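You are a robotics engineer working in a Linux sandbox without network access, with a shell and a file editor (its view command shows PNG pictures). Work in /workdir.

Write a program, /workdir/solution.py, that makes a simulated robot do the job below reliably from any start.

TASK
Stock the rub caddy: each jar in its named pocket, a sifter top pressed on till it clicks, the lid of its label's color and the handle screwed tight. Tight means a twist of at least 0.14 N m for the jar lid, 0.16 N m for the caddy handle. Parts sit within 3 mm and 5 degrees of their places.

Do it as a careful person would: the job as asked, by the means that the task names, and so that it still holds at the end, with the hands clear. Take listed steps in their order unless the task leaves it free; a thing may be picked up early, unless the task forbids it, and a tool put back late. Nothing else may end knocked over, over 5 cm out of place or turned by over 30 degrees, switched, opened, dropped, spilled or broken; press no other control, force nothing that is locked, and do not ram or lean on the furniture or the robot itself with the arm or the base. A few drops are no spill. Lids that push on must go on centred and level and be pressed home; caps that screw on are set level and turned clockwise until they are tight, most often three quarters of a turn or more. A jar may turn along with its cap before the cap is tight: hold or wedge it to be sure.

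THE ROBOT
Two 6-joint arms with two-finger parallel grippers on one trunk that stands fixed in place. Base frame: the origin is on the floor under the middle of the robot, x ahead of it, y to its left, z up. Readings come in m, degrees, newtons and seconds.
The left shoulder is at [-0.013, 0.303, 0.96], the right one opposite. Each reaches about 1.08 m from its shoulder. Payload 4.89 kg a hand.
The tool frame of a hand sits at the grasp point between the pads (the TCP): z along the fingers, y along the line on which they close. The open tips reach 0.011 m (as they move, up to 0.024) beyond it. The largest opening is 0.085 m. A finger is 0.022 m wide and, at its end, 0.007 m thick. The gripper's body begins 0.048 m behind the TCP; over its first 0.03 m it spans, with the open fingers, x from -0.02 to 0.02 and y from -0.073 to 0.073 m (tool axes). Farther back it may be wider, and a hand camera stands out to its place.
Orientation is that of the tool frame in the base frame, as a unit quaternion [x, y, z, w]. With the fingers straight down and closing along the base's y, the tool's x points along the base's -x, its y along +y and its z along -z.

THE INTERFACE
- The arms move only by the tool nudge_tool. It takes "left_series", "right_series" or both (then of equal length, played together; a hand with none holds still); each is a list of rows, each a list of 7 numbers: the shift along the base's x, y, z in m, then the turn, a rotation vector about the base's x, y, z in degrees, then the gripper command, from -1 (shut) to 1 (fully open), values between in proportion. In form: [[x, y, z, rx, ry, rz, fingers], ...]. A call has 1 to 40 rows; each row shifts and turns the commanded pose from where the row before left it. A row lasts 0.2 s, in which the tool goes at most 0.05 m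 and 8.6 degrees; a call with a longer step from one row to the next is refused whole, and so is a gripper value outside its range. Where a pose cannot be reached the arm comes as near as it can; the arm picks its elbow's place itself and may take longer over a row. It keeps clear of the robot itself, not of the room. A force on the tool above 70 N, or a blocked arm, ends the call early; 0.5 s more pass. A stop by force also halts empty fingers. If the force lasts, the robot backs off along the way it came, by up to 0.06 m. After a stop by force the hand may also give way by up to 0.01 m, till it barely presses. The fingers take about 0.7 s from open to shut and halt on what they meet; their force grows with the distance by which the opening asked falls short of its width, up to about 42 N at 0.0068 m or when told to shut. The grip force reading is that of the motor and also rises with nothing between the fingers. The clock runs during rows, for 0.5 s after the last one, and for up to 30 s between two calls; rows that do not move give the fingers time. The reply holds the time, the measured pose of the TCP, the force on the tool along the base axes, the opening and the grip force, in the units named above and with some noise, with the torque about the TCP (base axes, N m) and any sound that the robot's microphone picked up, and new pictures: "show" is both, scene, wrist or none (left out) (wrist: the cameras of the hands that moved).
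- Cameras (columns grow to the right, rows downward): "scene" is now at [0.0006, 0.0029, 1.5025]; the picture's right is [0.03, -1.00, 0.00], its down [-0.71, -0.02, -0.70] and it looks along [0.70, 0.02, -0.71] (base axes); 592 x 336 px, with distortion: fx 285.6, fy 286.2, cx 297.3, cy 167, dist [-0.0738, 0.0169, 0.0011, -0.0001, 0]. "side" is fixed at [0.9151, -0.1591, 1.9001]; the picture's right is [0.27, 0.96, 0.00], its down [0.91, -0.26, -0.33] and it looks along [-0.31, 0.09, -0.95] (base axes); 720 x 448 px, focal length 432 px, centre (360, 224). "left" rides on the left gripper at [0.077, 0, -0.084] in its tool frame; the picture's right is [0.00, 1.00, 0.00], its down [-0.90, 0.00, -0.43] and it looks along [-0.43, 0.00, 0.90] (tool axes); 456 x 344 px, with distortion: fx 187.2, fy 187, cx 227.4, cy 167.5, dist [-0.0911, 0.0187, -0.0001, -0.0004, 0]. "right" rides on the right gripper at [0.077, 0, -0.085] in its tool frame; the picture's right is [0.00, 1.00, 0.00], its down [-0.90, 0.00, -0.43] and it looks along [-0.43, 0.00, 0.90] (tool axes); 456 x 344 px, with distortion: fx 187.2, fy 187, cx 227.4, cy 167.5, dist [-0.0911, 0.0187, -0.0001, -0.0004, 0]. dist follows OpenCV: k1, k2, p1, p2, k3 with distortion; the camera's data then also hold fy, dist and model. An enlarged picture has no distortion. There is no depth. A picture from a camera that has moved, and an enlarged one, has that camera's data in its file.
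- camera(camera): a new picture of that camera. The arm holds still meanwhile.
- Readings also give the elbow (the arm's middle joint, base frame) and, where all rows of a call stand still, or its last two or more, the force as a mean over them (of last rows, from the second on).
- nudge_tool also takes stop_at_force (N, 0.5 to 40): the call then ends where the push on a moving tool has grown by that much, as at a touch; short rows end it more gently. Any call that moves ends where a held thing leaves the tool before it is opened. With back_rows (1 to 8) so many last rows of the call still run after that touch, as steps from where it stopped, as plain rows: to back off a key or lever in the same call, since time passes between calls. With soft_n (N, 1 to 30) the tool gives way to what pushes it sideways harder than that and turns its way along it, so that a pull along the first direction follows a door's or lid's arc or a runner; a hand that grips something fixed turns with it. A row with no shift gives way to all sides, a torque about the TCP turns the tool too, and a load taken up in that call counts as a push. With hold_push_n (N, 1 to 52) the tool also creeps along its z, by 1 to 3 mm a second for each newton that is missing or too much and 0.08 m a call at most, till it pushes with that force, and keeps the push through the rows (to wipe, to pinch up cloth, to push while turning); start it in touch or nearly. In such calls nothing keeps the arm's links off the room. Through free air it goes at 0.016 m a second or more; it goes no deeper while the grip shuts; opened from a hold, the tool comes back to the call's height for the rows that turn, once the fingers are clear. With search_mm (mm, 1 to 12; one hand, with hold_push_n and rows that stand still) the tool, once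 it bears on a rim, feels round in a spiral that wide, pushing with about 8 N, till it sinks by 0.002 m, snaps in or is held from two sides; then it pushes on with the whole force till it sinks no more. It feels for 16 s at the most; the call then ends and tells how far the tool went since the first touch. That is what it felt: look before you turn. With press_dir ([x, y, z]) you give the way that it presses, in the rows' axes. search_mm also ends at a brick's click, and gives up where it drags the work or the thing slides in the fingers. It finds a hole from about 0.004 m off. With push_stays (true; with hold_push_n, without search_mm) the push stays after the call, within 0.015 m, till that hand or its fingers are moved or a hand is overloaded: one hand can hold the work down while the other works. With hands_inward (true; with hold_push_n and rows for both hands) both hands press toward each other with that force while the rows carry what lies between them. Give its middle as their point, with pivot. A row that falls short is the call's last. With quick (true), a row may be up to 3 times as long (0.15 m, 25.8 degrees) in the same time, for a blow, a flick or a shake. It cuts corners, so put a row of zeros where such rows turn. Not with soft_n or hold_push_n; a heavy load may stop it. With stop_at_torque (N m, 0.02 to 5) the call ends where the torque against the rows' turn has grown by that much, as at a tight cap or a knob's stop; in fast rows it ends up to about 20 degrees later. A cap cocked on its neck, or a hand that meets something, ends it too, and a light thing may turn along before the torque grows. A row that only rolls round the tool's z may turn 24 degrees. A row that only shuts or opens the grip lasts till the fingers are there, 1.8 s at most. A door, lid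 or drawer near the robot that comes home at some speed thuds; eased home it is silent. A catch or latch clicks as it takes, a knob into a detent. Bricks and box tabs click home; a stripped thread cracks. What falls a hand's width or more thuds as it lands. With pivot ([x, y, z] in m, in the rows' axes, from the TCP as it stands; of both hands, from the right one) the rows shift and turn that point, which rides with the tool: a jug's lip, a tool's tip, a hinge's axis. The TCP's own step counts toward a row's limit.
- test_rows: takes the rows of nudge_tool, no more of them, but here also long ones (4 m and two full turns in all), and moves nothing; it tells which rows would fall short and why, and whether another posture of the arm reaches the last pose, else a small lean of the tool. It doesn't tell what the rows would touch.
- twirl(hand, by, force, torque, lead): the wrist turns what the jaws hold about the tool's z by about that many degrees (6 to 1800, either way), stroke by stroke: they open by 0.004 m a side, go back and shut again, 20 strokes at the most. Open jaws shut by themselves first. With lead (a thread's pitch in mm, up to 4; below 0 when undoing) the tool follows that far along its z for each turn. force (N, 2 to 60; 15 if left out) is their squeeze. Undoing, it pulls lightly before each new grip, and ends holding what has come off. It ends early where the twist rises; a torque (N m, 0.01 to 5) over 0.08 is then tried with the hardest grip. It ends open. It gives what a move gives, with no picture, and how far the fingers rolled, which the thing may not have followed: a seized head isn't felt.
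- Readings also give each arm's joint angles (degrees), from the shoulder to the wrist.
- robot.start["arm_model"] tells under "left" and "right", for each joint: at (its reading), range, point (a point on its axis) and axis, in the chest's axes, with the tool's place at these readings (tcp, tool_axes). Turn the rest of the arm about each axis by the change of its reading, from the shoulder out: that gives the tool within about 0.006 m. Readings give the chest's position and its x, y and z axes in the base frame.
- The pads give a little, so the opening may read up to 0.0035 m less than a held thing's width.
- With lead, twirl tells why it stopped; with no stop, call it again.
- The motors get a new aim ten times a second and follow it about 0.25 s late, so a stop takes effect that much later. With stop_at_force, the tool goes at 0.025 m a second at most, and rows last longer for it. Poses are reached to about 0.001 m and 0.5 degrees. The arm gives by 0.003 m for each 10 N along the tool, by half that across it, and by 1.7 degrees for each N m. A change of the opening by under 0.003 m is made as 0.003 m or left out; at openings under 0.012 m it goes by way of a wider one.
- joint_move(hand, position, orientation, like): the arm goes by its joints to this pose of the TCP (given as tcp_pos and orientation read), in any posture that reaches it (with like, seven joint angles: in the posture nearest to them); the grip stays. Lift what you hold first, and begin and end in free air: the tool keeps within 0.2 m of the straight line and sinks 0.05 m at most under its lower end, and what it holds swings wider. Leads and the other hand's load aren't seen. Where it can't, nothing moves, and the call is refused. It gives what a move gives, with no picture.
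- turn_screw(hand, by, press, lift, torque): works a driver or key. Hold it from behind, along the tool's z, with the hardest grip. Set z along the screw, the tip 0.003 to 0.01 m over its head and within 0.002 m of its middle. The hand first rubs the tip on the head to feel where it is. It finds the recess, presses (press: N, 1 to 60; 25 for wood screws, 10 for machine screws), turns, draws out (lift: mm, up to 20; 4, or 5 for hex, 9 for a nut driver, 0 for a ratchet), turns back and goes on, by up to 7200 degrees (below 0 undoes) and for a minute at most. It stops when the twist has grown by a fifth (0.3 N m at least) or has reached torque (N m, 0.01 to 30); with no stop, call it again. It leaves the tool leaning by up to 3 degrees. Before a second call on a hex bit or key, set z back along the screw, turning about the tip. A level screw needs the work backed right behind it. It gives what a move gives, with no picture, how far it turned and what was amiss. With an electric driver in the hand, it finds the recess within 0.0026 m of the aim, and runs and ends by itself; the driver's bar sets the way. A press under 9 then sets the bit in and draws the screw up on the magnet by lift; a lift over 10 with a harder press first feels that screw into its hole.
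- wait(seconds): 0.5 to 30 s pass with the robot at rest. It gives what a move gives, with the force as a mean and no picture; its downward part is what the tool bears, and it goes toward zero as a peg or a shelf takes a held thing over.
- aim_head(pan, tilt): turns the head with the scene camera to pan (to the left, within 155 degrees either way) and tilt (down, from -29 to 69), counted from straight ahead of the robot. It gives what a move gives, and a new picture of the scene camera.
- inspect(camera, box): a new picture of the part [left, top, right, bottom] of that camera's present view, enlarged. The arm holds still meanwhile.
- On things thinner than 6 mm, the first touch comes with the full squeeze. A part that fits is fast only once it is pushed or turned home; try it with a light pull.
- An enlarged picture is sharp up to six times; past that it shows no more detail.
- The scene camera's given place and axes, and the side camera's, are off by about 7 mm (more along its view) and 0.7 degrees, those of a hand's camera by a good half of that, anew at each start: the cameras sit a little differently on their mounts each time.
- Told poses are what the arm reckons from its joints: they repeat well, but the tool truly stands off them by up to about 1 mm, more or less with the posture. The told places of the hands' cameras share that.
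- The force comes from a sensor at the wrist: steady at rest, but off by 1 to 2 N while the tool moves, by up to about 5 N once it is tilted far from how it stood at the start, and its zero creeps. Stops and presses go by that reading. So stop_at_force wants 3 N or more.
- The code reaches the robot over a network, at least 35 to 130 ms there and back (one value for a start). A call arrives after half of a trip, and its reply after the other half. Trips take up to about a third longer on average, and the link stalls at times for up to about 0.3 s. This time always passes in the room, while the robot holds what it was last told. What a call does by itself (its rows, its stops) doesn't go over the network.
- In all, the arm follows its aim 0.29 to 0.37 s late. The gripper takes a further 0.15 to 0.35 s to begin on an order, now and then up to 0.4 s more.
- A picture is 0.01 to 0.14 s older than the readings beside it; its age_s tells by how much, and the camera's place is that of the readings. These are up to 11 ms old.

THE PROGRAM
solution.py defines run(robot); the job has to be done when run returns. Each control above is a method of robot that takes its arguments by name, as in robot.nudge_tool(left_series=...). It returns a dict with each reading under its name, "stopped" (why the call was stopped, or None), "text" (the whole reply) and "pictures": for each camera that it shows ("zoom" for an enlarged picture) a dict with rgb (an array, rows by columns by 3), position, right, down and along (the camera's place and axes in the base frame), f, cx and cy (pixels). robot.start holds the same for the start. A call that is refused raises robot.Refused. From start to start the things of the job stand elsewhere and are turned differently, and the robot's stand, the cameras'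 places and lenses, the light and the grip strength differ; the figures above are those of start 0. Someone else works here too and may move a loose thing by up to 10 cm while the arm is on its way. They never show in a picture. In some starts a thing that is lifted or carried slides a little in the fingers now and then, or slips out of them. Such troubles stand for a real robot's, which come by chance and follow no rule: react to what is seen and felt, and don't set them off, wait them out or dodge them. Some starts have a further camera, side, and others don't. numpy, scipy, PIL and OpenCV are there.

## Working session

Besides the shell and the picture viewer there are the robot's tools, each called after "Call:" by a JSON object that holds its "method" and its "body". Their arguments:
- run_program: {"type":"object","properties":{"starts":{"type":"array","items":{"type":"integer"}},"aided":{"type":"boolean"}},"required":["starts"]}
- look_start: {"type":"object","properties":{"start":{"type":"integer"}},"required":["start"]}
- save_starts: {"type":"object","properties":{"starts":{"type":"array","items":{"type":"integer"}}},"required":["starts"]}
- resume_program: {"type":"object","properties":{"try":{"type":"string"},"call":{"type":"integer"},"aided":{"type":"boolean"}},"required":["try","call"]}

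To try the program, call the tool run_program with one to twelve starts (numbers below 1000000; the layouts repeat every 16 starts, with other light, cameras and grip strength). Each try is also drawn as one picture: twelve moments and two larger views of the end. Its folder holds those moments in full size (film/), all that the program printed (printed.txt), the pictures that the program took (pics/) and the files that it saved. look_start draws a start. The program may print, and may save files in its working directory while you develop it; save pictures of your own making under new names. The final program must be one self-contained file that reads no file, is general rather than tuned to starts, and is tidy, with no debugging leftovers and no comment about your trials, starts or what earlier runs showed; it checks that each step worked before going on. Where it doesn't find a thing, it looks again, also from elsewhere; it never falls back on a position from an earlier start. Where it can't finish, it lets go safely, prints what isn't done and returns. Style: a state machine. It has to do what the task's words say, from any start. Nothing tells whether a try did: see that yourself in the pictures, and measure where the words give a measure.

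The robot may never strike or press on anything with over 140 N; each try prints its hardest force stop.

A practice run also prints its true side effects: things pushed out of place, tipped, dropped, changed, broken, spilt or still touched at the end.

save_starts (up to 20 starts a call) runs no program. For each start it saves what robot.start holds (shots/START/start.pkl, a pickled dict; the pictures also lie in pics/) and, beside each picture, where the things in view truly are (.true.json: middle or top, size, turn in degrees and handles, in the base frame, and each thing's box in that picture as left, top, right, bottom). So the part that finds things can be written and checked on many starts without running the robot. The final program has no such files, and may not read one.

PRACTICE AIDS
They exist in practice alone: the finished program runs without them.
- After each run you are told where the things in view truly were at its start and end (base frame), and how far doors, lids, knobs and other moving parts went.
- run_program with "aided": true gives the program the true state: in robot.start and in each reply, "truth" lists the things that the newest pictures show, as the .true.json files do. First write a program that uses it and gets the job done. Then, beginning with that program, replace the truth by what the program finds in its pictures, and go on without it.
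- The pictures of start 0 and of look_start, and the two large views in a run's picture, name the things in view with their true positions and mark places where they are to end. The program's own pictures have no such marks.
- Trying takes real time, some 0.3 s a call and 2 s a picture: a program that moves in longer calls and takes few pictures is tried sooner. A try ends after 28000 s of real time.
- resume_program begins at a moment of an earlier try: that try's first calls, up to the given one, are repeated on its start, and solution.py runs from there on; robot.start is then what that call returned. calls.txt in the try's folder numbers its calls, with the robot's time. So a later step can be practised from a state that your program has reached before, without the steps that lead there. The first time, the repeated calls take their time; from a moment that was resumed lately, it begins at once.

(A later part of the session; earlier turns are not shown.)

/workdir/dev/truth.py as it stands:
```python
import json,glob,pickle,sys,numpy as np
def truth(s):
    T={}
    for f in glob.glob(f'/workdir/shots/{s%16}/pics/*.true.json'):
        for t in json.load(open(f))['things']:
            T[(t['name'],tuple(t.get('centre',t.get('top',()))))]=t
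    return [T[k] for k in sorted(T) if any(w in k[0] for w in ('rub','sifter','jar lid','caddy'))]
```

```bash
cd /workdir && cat runs/010_start0/printed.txt | cut -c1-220 | head -150
```

```text
     TRUE beef ru [0.901, -0.157, 0.97] y91 t0 [0.922, 1.019]; sifter  [0.901, -0.157, 1.061] y-120 t0 [1.057, 1.066];
[ 0.01132813 -0.00077904  0.02551718]
60.8 [ 0.8958 -0.1587  1.0841] err [ 0.2 -0.2 -0.3] [ 0.   0.  -0.1] F [-0.1, 1.7, -0.3] Tz -0.14 w 0.0355
OFF (0, 0)
64.7 [ 0.8959 -0.1583  1.0434] err [ 0.2 -0.2  0. ] [ 0.1  0.  -0. ] F [0.2, 1.0, -0.3] Tz -0.07 w 0.0355
66.5 [ 0.8956 -0.1585  1.0409] err [-0.1 -0.4  5. ] [ 0.1  0.  -0. ] F [0.4, 1.3, 1.2] Tz -0.08 w 0.0355 stopped in row 5 (
     TRUE beef ru [0.901, -0.157, 0.97] y91 t0 [0.922, 1.019]; sifter  [0.901, -0.157, 1.018] y-120 t0 [1.013, 1.022];
     TRUE beef ru [0.901, -0.157, 0.97] y91 t0 [0.922, 1.019]; sifter  [0.901, -0.157, 1.031] y-120 t0 [1.027, 1.036];
OFF (2, 0)
71.7 [ 0.8979 -0.1582  1.0433] err [ 0.2 -0.1 -0.1] [ 0.1 -0.1 -0. ] F [-0.4, 1.3, 0.3] Tz -0.1 w 0.0355
73.5 [ 0.8974 -0.1583  1.0414] err [-0.3 -0.2  5.5] [ 0.1 -0.1 -0. ] F [-0.3, 1.5, 1.0] Tz -0.09 w 0.0355 stopped in row 5 (
     TRUE beef ru [0.902, -0.157, 0.971] y91 t1 [0.922, 1.019]; sifter  [0.903, -0.157, 1.018] y-120 t0 [1.013, 1.023];
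     TRUE beef ru [0.901, -0.157, 0.97] y91 t0 [0.922, 1.019]; sifter  [0.904, -0.157, 1.031] y-120 t0 [1.027, 1.036];
OFF (-1.5, 0)
78.8 [ 0.895  -0.1582  1.0431] err [ 0.8 -0.1 -0.3] [ 0.2 -0.2 -0. ] F [-0.3, 1.2, -0.2] Tz -0.1 w 0.0355
80.5 [ 0.8946 -0.1583  1.041 ] err [ 0.4 -0.2  5.1] [ 0.3 -0.3 -0.1] F [0.5, 1.3, 1.1] Tz -0.08 w 0.0355 stopped in row 5 (
     TRUE beef ru [0.901, -0.157, 0.971] y91 t0 [0.922, 1.019]; sifter  [0.9, -0.157, 1.018] y-120 t0 [1.013, 1.022];
     TRUE beef ru [0.901, -0.157, 0.97] y91 t0 [0.922, 1.019]; sifter  [0.9, -0.157, 1.031] y-120 t0 [1.027, 1.036];
OFF (0, 1.5)
85.8 [ 0.8957 -0.1572  1.0467] err [ 0.  -0.6  3.3] [ 0.2 -0.3 -0. ] F [-0.9, 1.2, 6.1] Tz -0.08 w 0.0355
87.3 [ 0.896  -0.1571  1.0468] err [ 0.3 -0.5 10.9] [ 0.  -0.2 -0.1] F [-0.5, 1.2, 0.9] Tz -0.09 w 0.0355 stopped in row 5 (
     TRUE beef ru [0.902, -0.157, 0.971] y91 t0 [0.922, 1.019]; sifter  [0.901, -0.156, 1.024] y-119 t0 [1.019, 1.028];
     TRUE beef ru [0.901, -0.157, 0.97] y91 t0 [0.922, 1.019]; sifter  [0.901, -0.156, 1.036] y-119 t0 [1.032, 1.041];
OFF (0, -1.5)
92.5 [ 0.8956 -0.16    1.0466] err [-0.1 -0.4  3.2] [ 0.4 -0.  -0.1] F [-1.2, 1.4, 6.3] Tz -0.11 w 0.0355
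93.9 [ 0.8958 -0.1601  1.0466] err [ 0.1 -0.5 10.7] [ 0.5 -0.1 -0.1] F [-0.9, 1.1, 1.7] Tz -0.06 w 0.0355 stopped in row 4 (
     TRUE beef ru [0.901, -0.157, 0.971] y91 t0 [0.922, 1.019]; sifter  [0.901, -0.158, 1.023] y-119 t0 [1.019, 1.028];
     TRUE beef ru [0.901, -0.157, 0.97] y91 t0 [0.922, 1.019]; sifter  [0.902, -0.158, 1.037] y-119 t0 [1.032, 1.042];
OFF (1.5, 1.5)
99.1 [ 0.8973 -0.157   1.0428] err [ 0.1 -0.4 -0.6] [ 0.  -0.2 -0.1] F [-0.4, 0.9, -0.1] Tz -0.1 w 0.0355
100.8 [ 0.8967 -0.1577  1.041 ] err [-0.5 -1.1  5.1] [ 0.  -0.2 -0.1] F [-0.8, 1.1, 0.9] Tz -0.11 w 0.0355 stopped in row 5 (
     TRUE beef ru [0.902, -0.157, 0.971] y91 t0 [0.922, 1.019]; sifter  [0.902, -0.156, 1.018] y-119 t0 [1.013, 1.022];
     TRUE beef ru [0.901, -0.157, 0.97] y91 t0 [0.922, 1.019]; sifter  [0.903, -0.155, 1.032] y-119 t0 [1.027, 1.036];
OFF (0, 0)
106.0 [ 0.8968 -0.1584  1.0434] err [ 1.1 -0.3  0. ] [-0.   0.  -0.1] F [-0.7, 1.2, -0.4] Tz -0.07 w 0.0355
107.7 [ 0.896  -0.1583  1.0412] err [ 0.3 -0.2  5.3] [-0.   0.  -0.1] F [-0.3, 1.4, 0.7] Tz -0.1 w 0.0355 stopped in row 5 (
     TRUE beef ru [0.901, -0.157, 0.97] y91 t0 [0.922, 1.019]; sifter  [0.902, -0.157, 1.018] y-119 t0 [1.013, 1.022];
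111.2 [ 0.8964 -0.1582  1.0392] err [ 0.7 -0.1 19. ] [ 0.4 -0.8 -0.1] F [-1.0, 1.2, 2.2] Tz -0.1 w 0.0355 heard: snap stopped in row 14 
     TRUE beef ru [0.902, -0.157, 0.971] y91 t0 [0.922, 1.019]; sifter  [0.902, -0.157, 1.017] y-118 t0 [1.012, 1.021];
112.7 [ 0.8962 -0.1592  1.0383] err [ 0.5 -1.1 -0.9] [ 0.3  0.1 -0.2] F [0.2, 1.2, 0.2] Tz -0.08 w 0.0524
113.8 [ 0.8964 -0.1588  1.1065] err [ 0.7 -0.7 -0.9] [ 0.3  0.2 -0.1] F [-0.2, 1.5, -1.0] Tz -0.13 w 0.0604
     TRUE rub cad [0.894, -0.099, 0.935] y-89 t0 [0.91, 0.96]; beef ru [0.901, -0.157, 0.97] y91 t0 [0.922, 1.019]; sifter  [0.901, -0.157, 1.017] y-118 t0 [1.012, 1.021];
115.8 [ 0.6623 -0.1366  1.0706] err [ 0.6 -0.9 -1. ] [ 0.4 -0.  -0.2] F [0.3, 1.0, -0.2] Tz -0.07 w 0.0604
118.0 [ 0.6619 -0.1363  0.94  ] err [ 0.2 -0.6 -0.6] [ 0.3  0.1 -0.1] F [0.4, 1.1, -0.1] Tz -0.06 w 0.0604
120.3 [ 0.662  -0.1364  0.9398] err [ 0.3 -0.7 -0.8] [ 0.4  0.1 -0.2] F [0.0, 1.0, 0.5] Tz -0.06 w 0.0435
122.7 [ 0.6621 -0.1373  1.0885] err [ 0.1 -0.9 -1.3] [ 0.4  0.1 -0.2] F [-0.4, 1.1, -0.8] Tz -0.1 w 0.0435
     TRUE jar lid [0.67, -0.135, 1.068] y99 t0 [1.059, 1.078];
124.7 [ 0.8946 -0.1612  1.0786] err [ 0.6 -0.8 -1.2] [ 0.4  0.1 -0.2] F [0.1, 0.9, -0.3] Tz -0.07 w 0.0435
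OFF (0, 0)
127.5 [ 0.8944 -0.1615  1.0509] err [ 0.4 -1.1  5.1] [ 0.3  0.1 -0.1] F [-0.2, 1.2, 1.0] Tz -0.1 w 0.0435 stopped in row 6 (
     TRUE beef ru [0.901, -0.157, 0.97] y91 t0 [0.922, 1.019]; jar lid [0.902, -0.159, 1.031] y99 t0 [1.021, 1.041];
OFF (0, 1)
131.7 [ 0.8944 -0.1602  1.051 ] err [ 0.4 -0.8  5.2] [ 0.3  0.1 -0.1] F [-0.1, 1.1, 0.7] Tz -0.08 w 0.0435 stopped in row 8 (
     TRUE beef ru [0.901, -0.157, 0.97] y91 t0 [0.922, 1.019]; jar lid [0.902, -0.158, 1.031] y99 t0 [1.021, 1.04];
OFF (0, 2)
136.2 [ 0.8943 -0.1594  1.0454] err [ 0.3 -1.  -0.4] [ 0.4  0.1 -0.2] F [0.0, 0.8, 0.2] Tz -0.05 w 0.0435
     TRUE beef ru [0.901, -0.157, 0.97] y91 t0 [0.922, 1.019]; jar lid [0.902, -0.157, 1.025] y99 t0 [1.015, 1.035];
OFF (0, -1)
140.1 [ 0.8945 -0.1621  1.0511] err [ 0.5 -0.7  5.3] [ 0.3  0.1 -0.1] F [0.6, 0.7, 0.6] Tz -0.04 w 0.0435 stopped in row 7 (
     TRUE beef ru [0.901, -0.157, 0.97] y91 t0 [0.922, 1.019]; jar lid [0.902, -0.16, 1.031] y99 t0 [1.021, 1.041];
OFF (0, -2)
144.1 [ 0.8945 -0.1631  1.0509] err [ 0.5 -0.7  5.1] [ 0.3  0.1 -0.1] F [0.4, 1.1, 0.6] Tz -0.08 w 0.0435 stopped in row 8 (
     TRUE beef ru [0.901, -0.157, 0.97] y91 t0 [0.922, 1.019]; jar lid [0.902, -0.161, 1.031] y99 t0 [1.021, 1.041];
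OFF (1, 0)
148.1 [ 0.8955 -0.1611  1.051 ] err [ 0.5 -0.7  5.2] [ 0.3  0.1 -0.1] F [-0.1, 1.0, 1.0] Tz -0.09 w 0.0435 stopped in row 8 (
     TRUE beef ru [0.901, -0.157, 0.97] y91 t0 [0.922, 1.019]; jar lid [0.903, -0.159, 1.031] y99 t0 [1.021, 1.041];
OFF (2, 0)
152.1 [ 0.8966 -0.1613  1.051 ] err [ 0.6 -0.9  5.2] [ 0.3  0.1 -0.1] F [0.1, 1.0, 0.7] Tz -0.09 w 0.0435 stopped in row 7 (
     TRUE beef ru [0.901, -0.157, 0.97] y91 t0 [0.922, 1.019]; jar lid [0.904, -0.159, 1.031] y99 t0 [1.021, 1.041];
OFF (-1, 0)
156.3 [ 0.8935 -0.1613  1.0511] err [ 0.5 -0.9  5.3] [ 0.4  0.1 -0.1] F [0.4, 0.7, 0.9] Tz -0.05 w 0.0435 stopped in row 8 (
     TRUE beef ru [0.901, -0.157, 0.97] y91 t0 [0.922, 1.019]; jar lid [0.901, -0.159, 1.031] y99 t0 [1.021, 1.041];
OFF (-2, 0)
160.2 [ 0.8925 -0.1615  1.0509] err [ 0.5 -1.1  5.1] [ 0.4 -0.  -0.1] F [0.6, 1.1, 1.0] Tz -0.07 w 0.0435 stopped in row 7 (
     TRUE beef ru [0.901, -0.157, 0.97] y91 t0 [0.922, 1.019]; jar lid [0.9, -0.159, 1.031] y99 t0 [1.021, 1.041];
```

View /workdir/start0/pics/000_side.png

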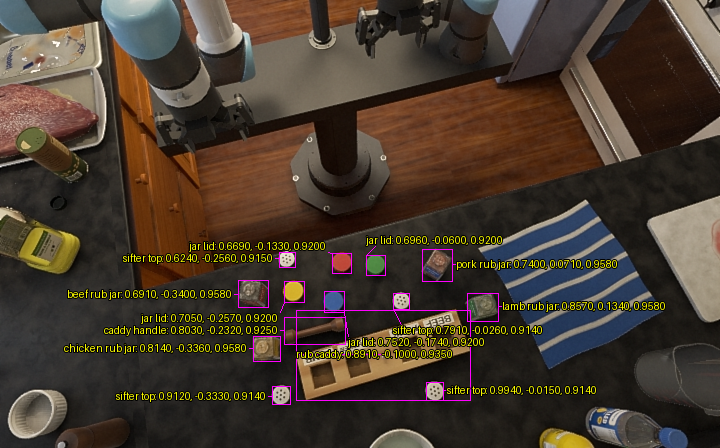

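```bash
cd /workdir && cat dev/lst.py dev/mont.py; python dev/lst.py 0 1 | cut -c1-200; ls runs/*/pics | head -80
```

```text
import json,glob,pickle,sys
for s in map(int,sys.argv[1:]):
    T={}
    for f in glob.glob(f'shots/{s}/pics/*.true.json'):
        for t in json.load(open(f))['things']:
            T[(t['name'],tuple(t.get('centre',t.get('top',()))))]=t
    st=pickle.load(open(f'shots/{s}/start.pkl','rb'))
    print('==',s,st['left_tcp_pos'],st['right_tcp_pos'],st['head pan, tilt'],list(st['pictures']), [round(p['f']) for p in st['pictures'].values()])
    for k in sorted(T):
        t=T[k]; print('  ',*[v for a,v in t.items() if a!='box'], '' if 'size' in t else list(t))
import cv2,sys,numpy as np
out,cols,w=sys.argv[1],int(sys.argv[2]),int(sys.argv[3])
ims=[]
for f in sys.argv[4:]:
    i=cv2.imread(f); i=cv2.resize(i,(w,int(i.shape[0]*w/i.shape[1])),interpolation=cv2.INTER_CUBIC if w>i.shape[1] else cv2.INTER_AREA)
    cv2.putText(i,f.split('/')[-1][:-4],(3,14),0,.5,(0,255,255),1); ims.append(i)
h=max(i.shape[0] for i in ims)
ims=[np.pad(i,((0,h-i.shape[0]),(0,0),(0,0))) for i in ims]
while len(ims)%cols: ims.append(ims[0]*0)
cv2.imwrite(out,np.vstack([np.hstack(ims[i:i+cols]) for i in range(0,len(ims),cols)]))
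== 0 [0.3836, 0.0597, 1.26] [0.4771, -0.2939, 1.2418] [1.9, 45.5] ['scene', 'right', 'left', 'side'] [286, 187, 187, 432]
   beef rub jar [0.691, -0.34, 0.958] [0.044, 0.044, 0.097] 68.0 0 [0.91, 1.007] 
   caddy handle [0.803, -0.232, 0.925] [0.03, 0.03, 0.133] 88.0 90 [0.91, 0.94] 
   chicken rub jar [0.814, -0.336, 0.958] [0.044, 0.044, 0.097] -101.0 0 [0.91, 1.007] 
   jar lid [0.669, -0.133, 0.92] [0.044, 0.044, 0.02] 100.0 0 [0.91, 0.93] 
   jar lid [0.696, -0.06, 0.92] [0.044, 0.044, 0.02] -70.0 0 [0.91, 0.93] 
   jar lid [0.705, -0.257, 0.92] [0.044, 0.044, 0.02] -147.0 0 [0.91, 0.93] 
   jar lid [0.752, -0.174, 0.92] [0.044, 0.044, 0.02] -14.0 0 [0.91, 0.93] 
   lamb rub jar [0.857, 0.134, 0.958] [0.044, 0.044, 0.097] -3.0 0 [0.91, 1.007] 
   pork rub jar [0.74, 0.071, 0.958] [0.044, 0.044, 0.097] 132.0 0 [0.91, 1.007] 
   rub caddy [0.891, -0.1, 0.935] [0.36, 0.09, 0.05] -90.0 0 [0.91, 0.96] 
   sifter top [0.624, -0.256, 0.915] [0.036, 0.036, 0.009] -4.0 0 [0.91, 0.919] 
   sifter top [0.791, -0.026, 0.914] [0.036, 0.036, 0.009] -120.0 0 [0.91, 0.919] 
   sifter top [0.912, -0.333, 0.914] [0.036, 0.036, 0.009] -77.0 0 [0.91, 0.919] 
   sifter top [0.994, -0.015, 0.914] [0.036, 0.036, 0.009] 171.0 0 [0.91, 0.919] 
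== 1 [0.32, 0.4602, 1.2002] [0.3834, 0.0586, 1.1986] [38.5, 41.7] ['scene', 'right', 'left', 'side'] [263, 187, 187, 490]
   beef rub jar [0.532, 0.368, 0.958] [0.044, 0.044, 0.097] -104.0 0 [0.91, 1.007] 
   caddy handle [0.418, 0.391, 0.92] [0.03, 0.03, 0.133] -32.0 84 [0.895, 0.944] 
   chicken rub jar [0.737, 0.209, 0.958] [0.044, 0.044, 0.097] 0.0 0 [0.91, 1.007] 
   jar lid [0.311, 0.525, 0.92] [0.044, 0.044, 0.02] 35.0 0 [0.91, 0.93] 
   jar lid [0.393, 0.555, 0.92] [0.044, 0.044, 0.02] 86.0 0 [0.91, 0.93] 
   jar lid [0.573, 0.439, 0.92] [0.044, 0.044, 0.02] 0.0 0 [0.91, 0.93] 
   jar lid [0.726, 0.597, 0.92] [0.044, 0.044, 0.02] -139.0 0 [0.91, 0.93] 
   lamb rub jar [0.219, 0.675, 0.958] [0.044, 0.044, 0.097] -95.0 0 [0.91, 1.007] 
   pork rub jar [0.378, 0.71, 0.958] [0.044, 0.044, 0.097] 42.0 0 [0.91, 1.007] 
   rub caddy [0.585, 0.588, 0.935] [0.36, 0.09, 0.05] -45.0 0 [0.91, 0.96] 
   sifter top [0.411, 0.634, 0.914] [0.036, 0.036, 0.009] -32.0 0 [0.91, 0.919] 
   sifter top [0.476, 0.534, 0.914] [0.036, 0.036, 0.009] 104.0 0 [0.91, 0.919] 
   sifter top [0.714, 0.323, 0.914] [0.036, 0.036, 0.009] -148.0 0 [0.91, 0.919] 
   sifter top [0.751, 0.436, 0.914] [0.036, 0.036, 0.009] -109.0 0 [0.91, 0.919] 
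runs/002_start1/pics:
000_left.json
000_left.png
000_right.json
000_right.png
000_scene.json
000_scene.png
000_side.json
000_side.png

runs/003_start0/pics:
000_left.json
000_left.png
000_right.json
000_right.png
000_scene.json
000_scene.png
000_side.json
000_side.png
002_right.json
002_right.png
004_zoom.json
004_zoom.png
005_zoom.json
005_zoom.png
006_right.json
006_right.png
007_right.json
007_right.png
010_zoom.json
010_zoom.png
011_zoom.json
011_zoom.png
012_zoom.json
012_zoom.png
013_zoom.json
013_zoom.png
014_zoom.json
014_zoom.png
015_zoom.json
015_zoom.png

runs/004_start0/pics:
000_left.json
000_left.png
000_right.json
000_right.png
000_scene.json
000_scene.png
000_side.json
000_side.png
005_right.json
005_right.png
009_right.json
009_right.png
013_right.json
013_right.png
017_right.json
017_right.png
021_right.json
021_right.png
025_right.json
025_right.png
029_right.json
029_right.png
030_right.json
030_right.png
031_right.json
031_right.png
033_right.json
033_right.png
033_scene.json
033_scene.png
034_right.json
034_right.png
034_scene.json
034_scene.png
035_right.json
035_right.png
035_scene.json
```

```bash
cd /workdir && cat > dev/map.py <<'E'
import sys; sys.path.insert(0,'dev')
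from truth import truth
import numpy as np,cv2
def draw(s,S=420):
    im=np.full((int(1.0*S),int(1.5*S),3),255,np.uint8)
    T=truth(s); cad=[t for t in T if t['name']=='rub caddy'][0]; cy=cad['centre'][1]*.6
    px=lambda x,y:(int((.75-(y-cy))*S),int((1.1-x)*S))
    for b in(-.42,.42):
        cv2.circle(im,px(.06,b),int(.87*S),(0,180,0),1); cv2.circle(im,px(.06,b),int(1.0*S),(0,0,220),1)
    def box(c,a,w,h,col,th=-1):
        u=np.array([np.cos(a),np.sin(a)]);v=np.array([-u[1],u[0]])
        cv2.fillPoly(im,[np.array([px(*(np.array(c[:2])+i*w/2*u+j*h/2*v)) for i,j in((1,1),(1,-1),(-1,-1),(-1,1))])],col)
    for t in sorted(T,key=lambda t:t['name']!='rub caddy'):
        c=t['centre'];a=np.radians(t['yaw']);n=t['name']
        if n=='rub caddy':
            box(c,a,.36,.09,(140,190,220))
            for u,col in((-.1345,(0,0,200)),(-.0575,(200,80,0)),(.0575,(0,200,220)),(.1345,(0,160,0))):
                box(np.array(c[:2])+u*np.array([np.cos(a),np.sin(a)]),a,.02,.02,col)
        elif 'rub jar' in n: box(c,a,.044,.044,{'b':(0,0,200),'p':(200,80,0),'c':(0,200,220),'l':(0,160,0)}[n[0]])
        elif n=='jar lid': cv2.circle(im,px(*c[:2]),int(.022*S),(160,0,160),-1)
        elif n=='sifter top': cv2.circle(im,px(*c[:2]),int(.018*S),(90,90,90),2)
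        elif n=='caddy handle':
            box(c,a,.133,.02,(20,50,100)); cv2.circle(im,px(*(np.array(c[:2])+.06*np.array([np.cos(a),np.sin(a)]))),6,(0,0,0),-1)
    cv2.putText(im,str(s),(5,25),0,.9,(0,0,0),2); cv2.rectangle(im,(0,0),(im.shape[1]-1,im.shape[0]-1),(0,0,0),1)
    return im
for k in(0,1):
    ims=[draw(s) for s in range(8*k,8*k+8)]+[draw(0)*0]
    cv2.imwrite(f'view/map{k}.png',np.vstack([np.hstack(ims[i:i+3]) for i in(0,3,6)]))
E
python dev/map.py
```

```text
(no output)
```

View /workdir/view/map0.png

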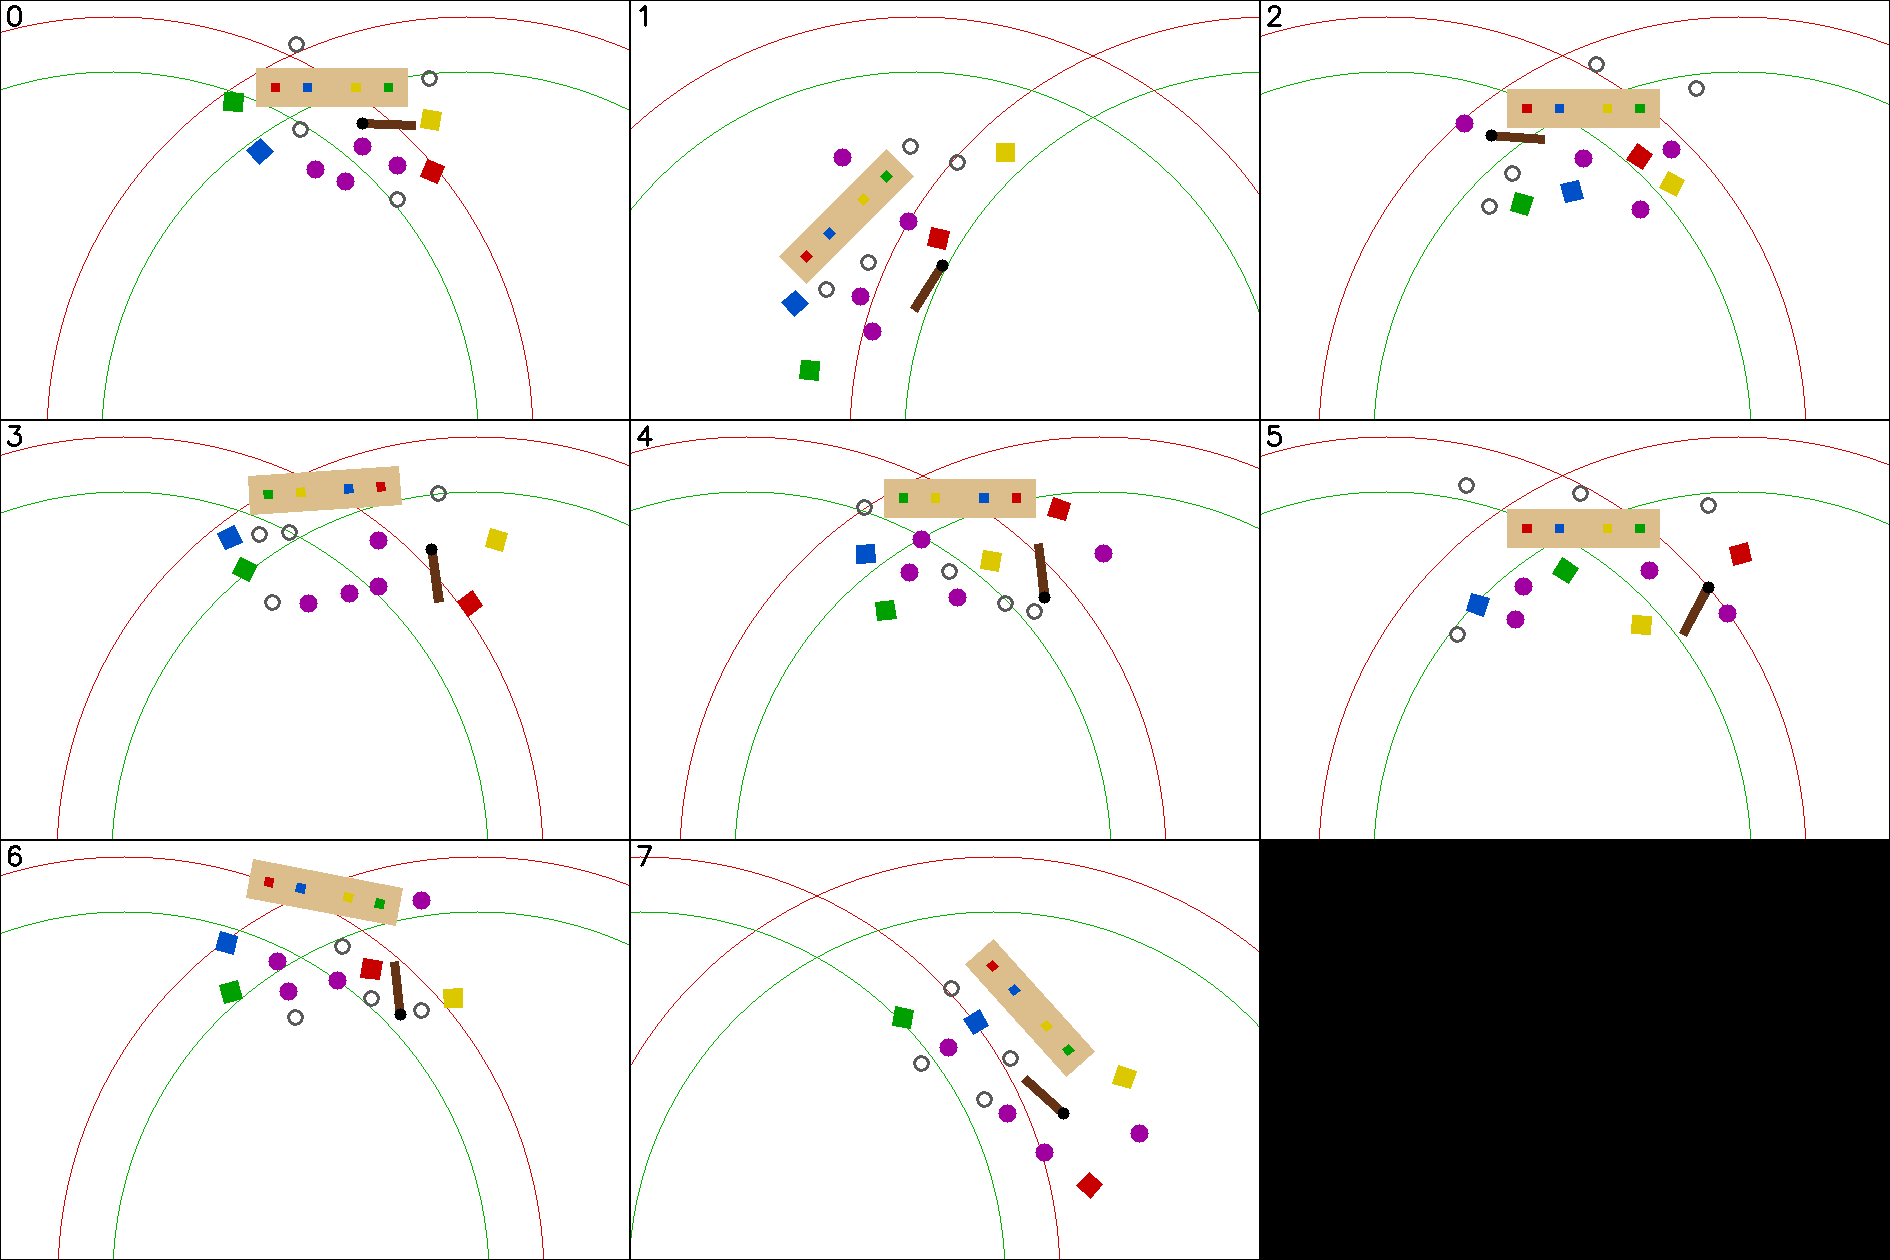

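View /workdir/view/map1.png

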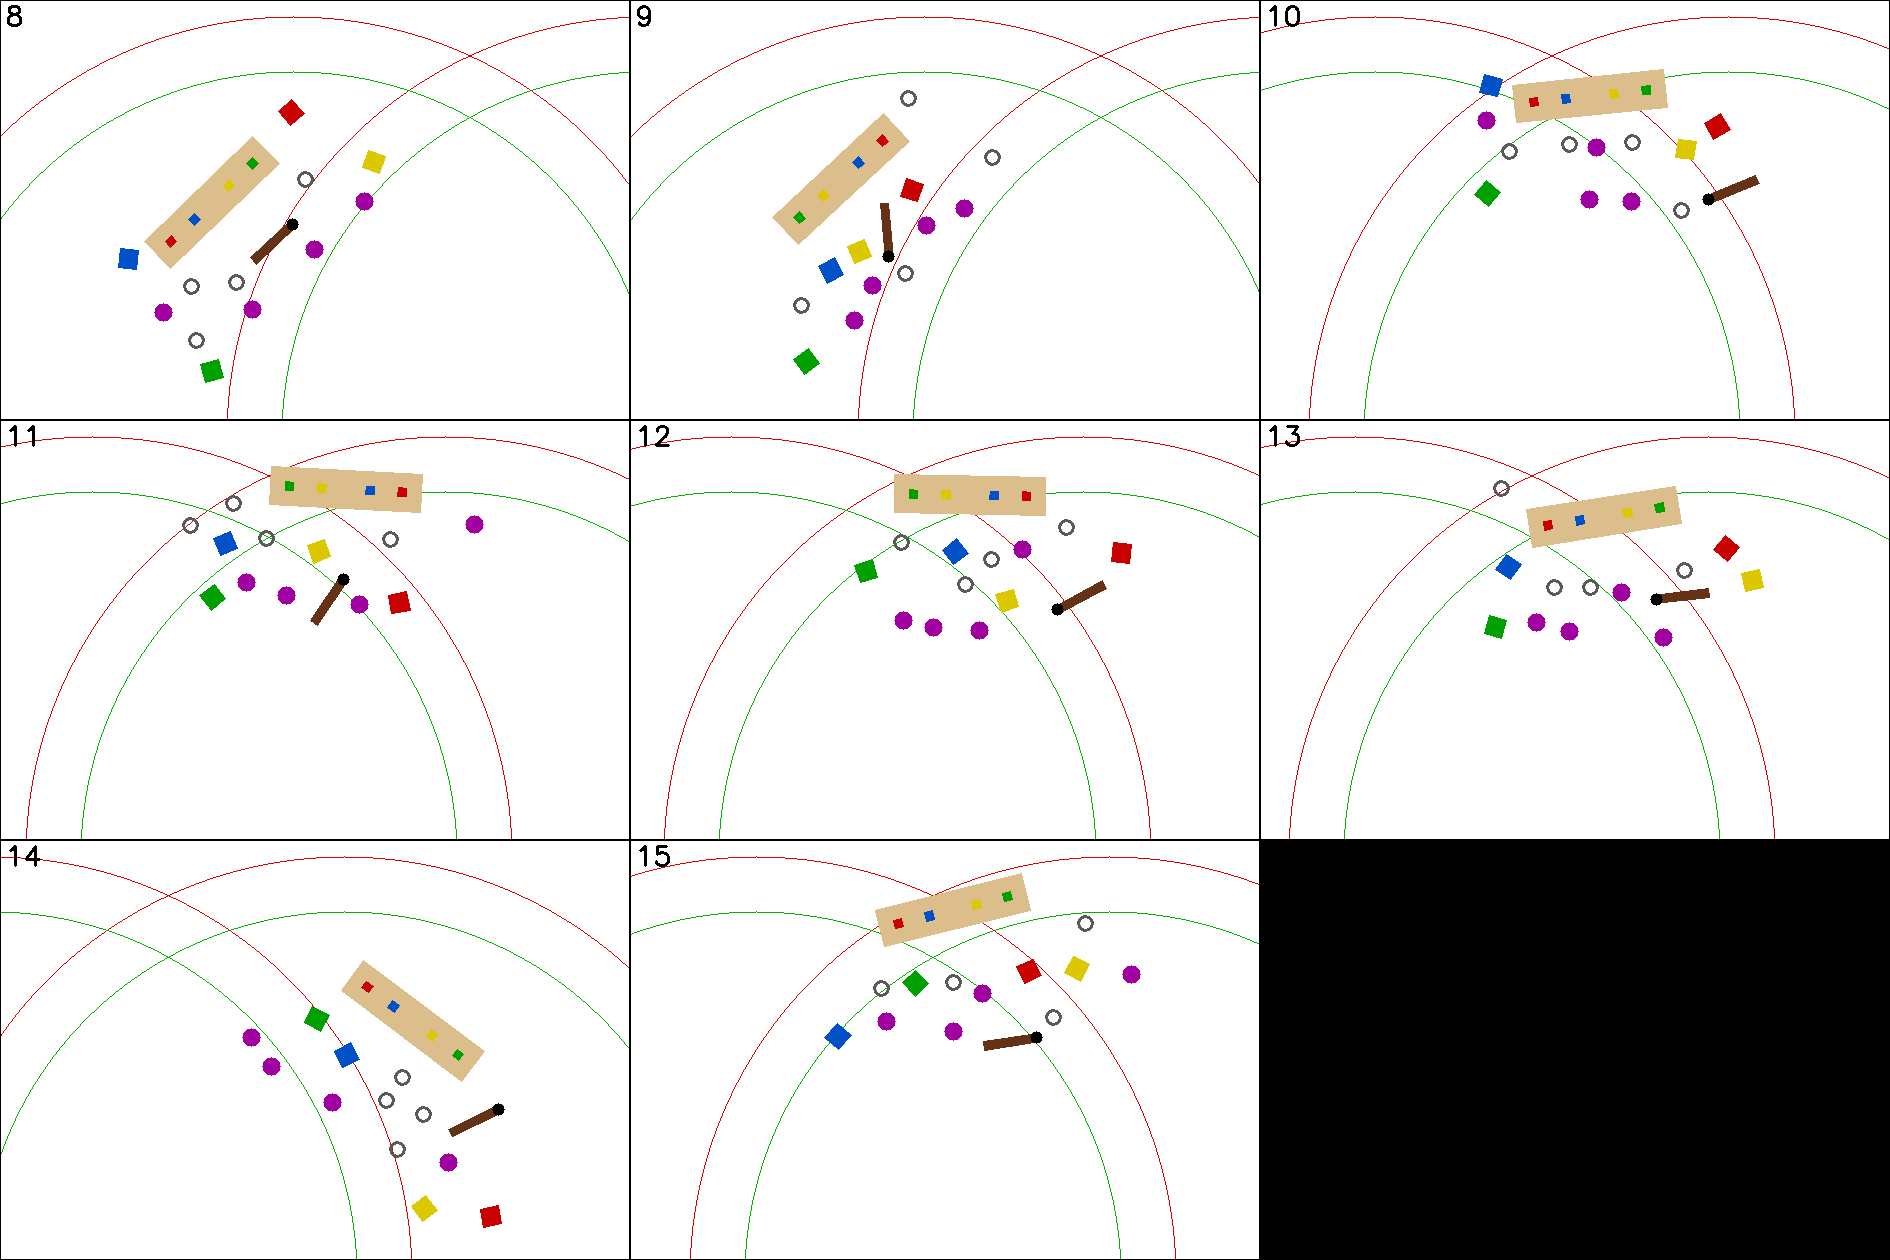

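```bash
cd /workdir && ls runs/004_start0/pics/*.png runs/005_start8/pics/*.png runs/008_start0/pics/*.png runs/009_start0/pics/*.png runs/010_start0/pics/*.png | grep -v side | tr '\n' ' '; python dev/mont.py view/m.png 3 600 runs/003_start0/pics/00[2457]_*.png runs/003_start0/pics/01[0-4]_*.png
```

```text
runs/004_start0/pics/000_left.png runs/004_start0/pics/000_right.png runs/004_start0/pics/000_scene.png runs/004_start0/pics/005_right.png runs/004_start0/pics/009_right.png runs/004_start0/pics/013_right.png runs/004_start0/pics/017_right.png runs/004_start0/pics/021_right.png runs/004_start0/pics/025_right.png runs/004_start0/pics/029_right.png runs/004_start0/pics/030_right.png runs/004_start0/pics/031_right.png runs/004_start0/pics/033_right.png runs/004_start0/pics/033_scene.png runs/004_start0/pics/034_right.png runs/004_start0/pics/034_scene.png runs/004_start0/pics/035_right.png runs/004_start0/pics/035_scene.png runs/004_start0/pics/036_right.png runs/004_start0/pics/036_scene.png runs/004_start0/pics/038_right.png runs/004_start0/pics/038_scene.png runs/005_start8/pics/000_left.png runs/005_start8/pics/000_right.png runs/005_start8/pics/000_scene.png runs/005_start8/pics/004_zoom.png runs/005_start8/pics/006_zoom.png runs/005_start8/pics/010_zoom.png runs/005_start8/pics/013_left.png runs/005_start8/pics/014_left.png runs/005_start8/pics/015_left.png runs/005_start8/pics/017_left.png runs/005_start8/pics/019_left.png runs/005_start8/pics/021_left.png runs/005_start8/pics/022_left.png runs/005_start8/pics/026_left.png runs/005_start8/pics/028_left.png runs/005_start8/pics/029_left.png runs/005_start8/pics/031_left.png runs/005_start8/pics/032_left.png runs/005_start8/pics/034_left.png runs/005_start8/pics/036_left.png runs/005_start8/pics/058_left.png runs/005_start8/pics/059_left.png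 runs/005_start8/pics/061_left.png runs/005_start8/pics/063_left.png runs/005_start8/pics/064_left.png runs/005_start8/pics/065_left.png runs/005_start8/pics/067_left.png runs/005_start8/pics/068_left.png runs/005_start8/pics/069_left.png runs/005_start8/pics/088_left.png runs/008_start0/pics/000_left.png runs/008_start0/pics/000_right.png runs/008_start0/pics/000_scene.png runs/008_start0/pics/003_right.png runs/008_start0/pics/007_right.png runs/008_start0/pics/008_right.png runs/008_start0/pics/011_right.png runs/008_start0/pics/017_right.png runs/008_start0/pics/025_right.png runs/008_start0/pics/027_right.png runs/008_start0/pics/029_right.png runs/008_start0/pics/105_right.png runs/008_start0/pics/112_right.png runs/009_start0/pics/012_right.png runs/009_start0/pics/090_right.png runs/010_start0/pics/103_right.png 
```

View /workdir/view/m.png

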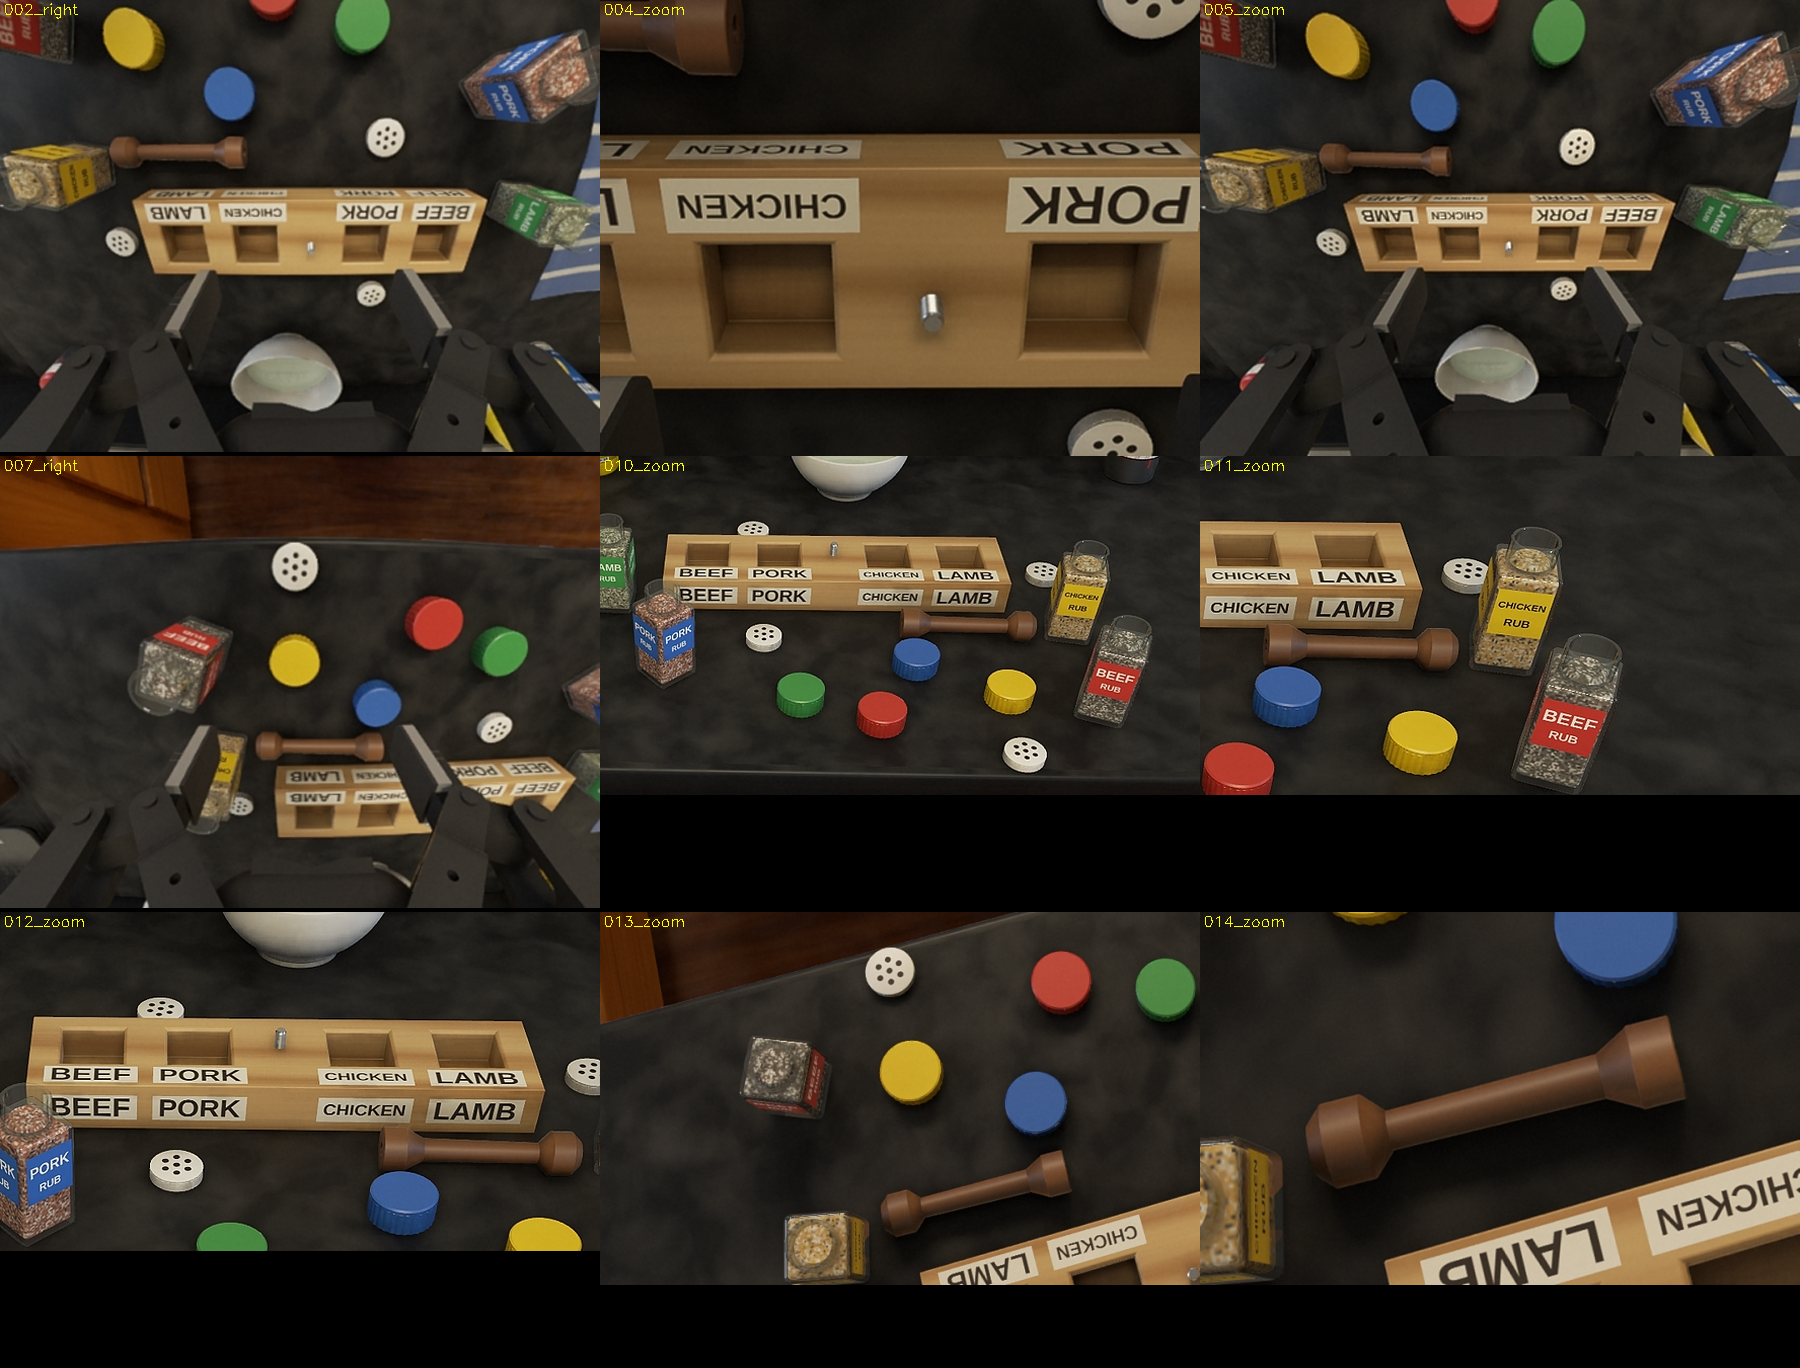

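```bash
cd /workdir && python dev/mont.py view/m.png 4 456 runs/008_start0/pics/{003,007,008,011,017,025,027,029}_right.png runs/009_start0/pics/012_right.png runs/010_start0/pics/103_right.png runs/005_start8/pics/{058,063}_left.png
```

```text
(no output)
```

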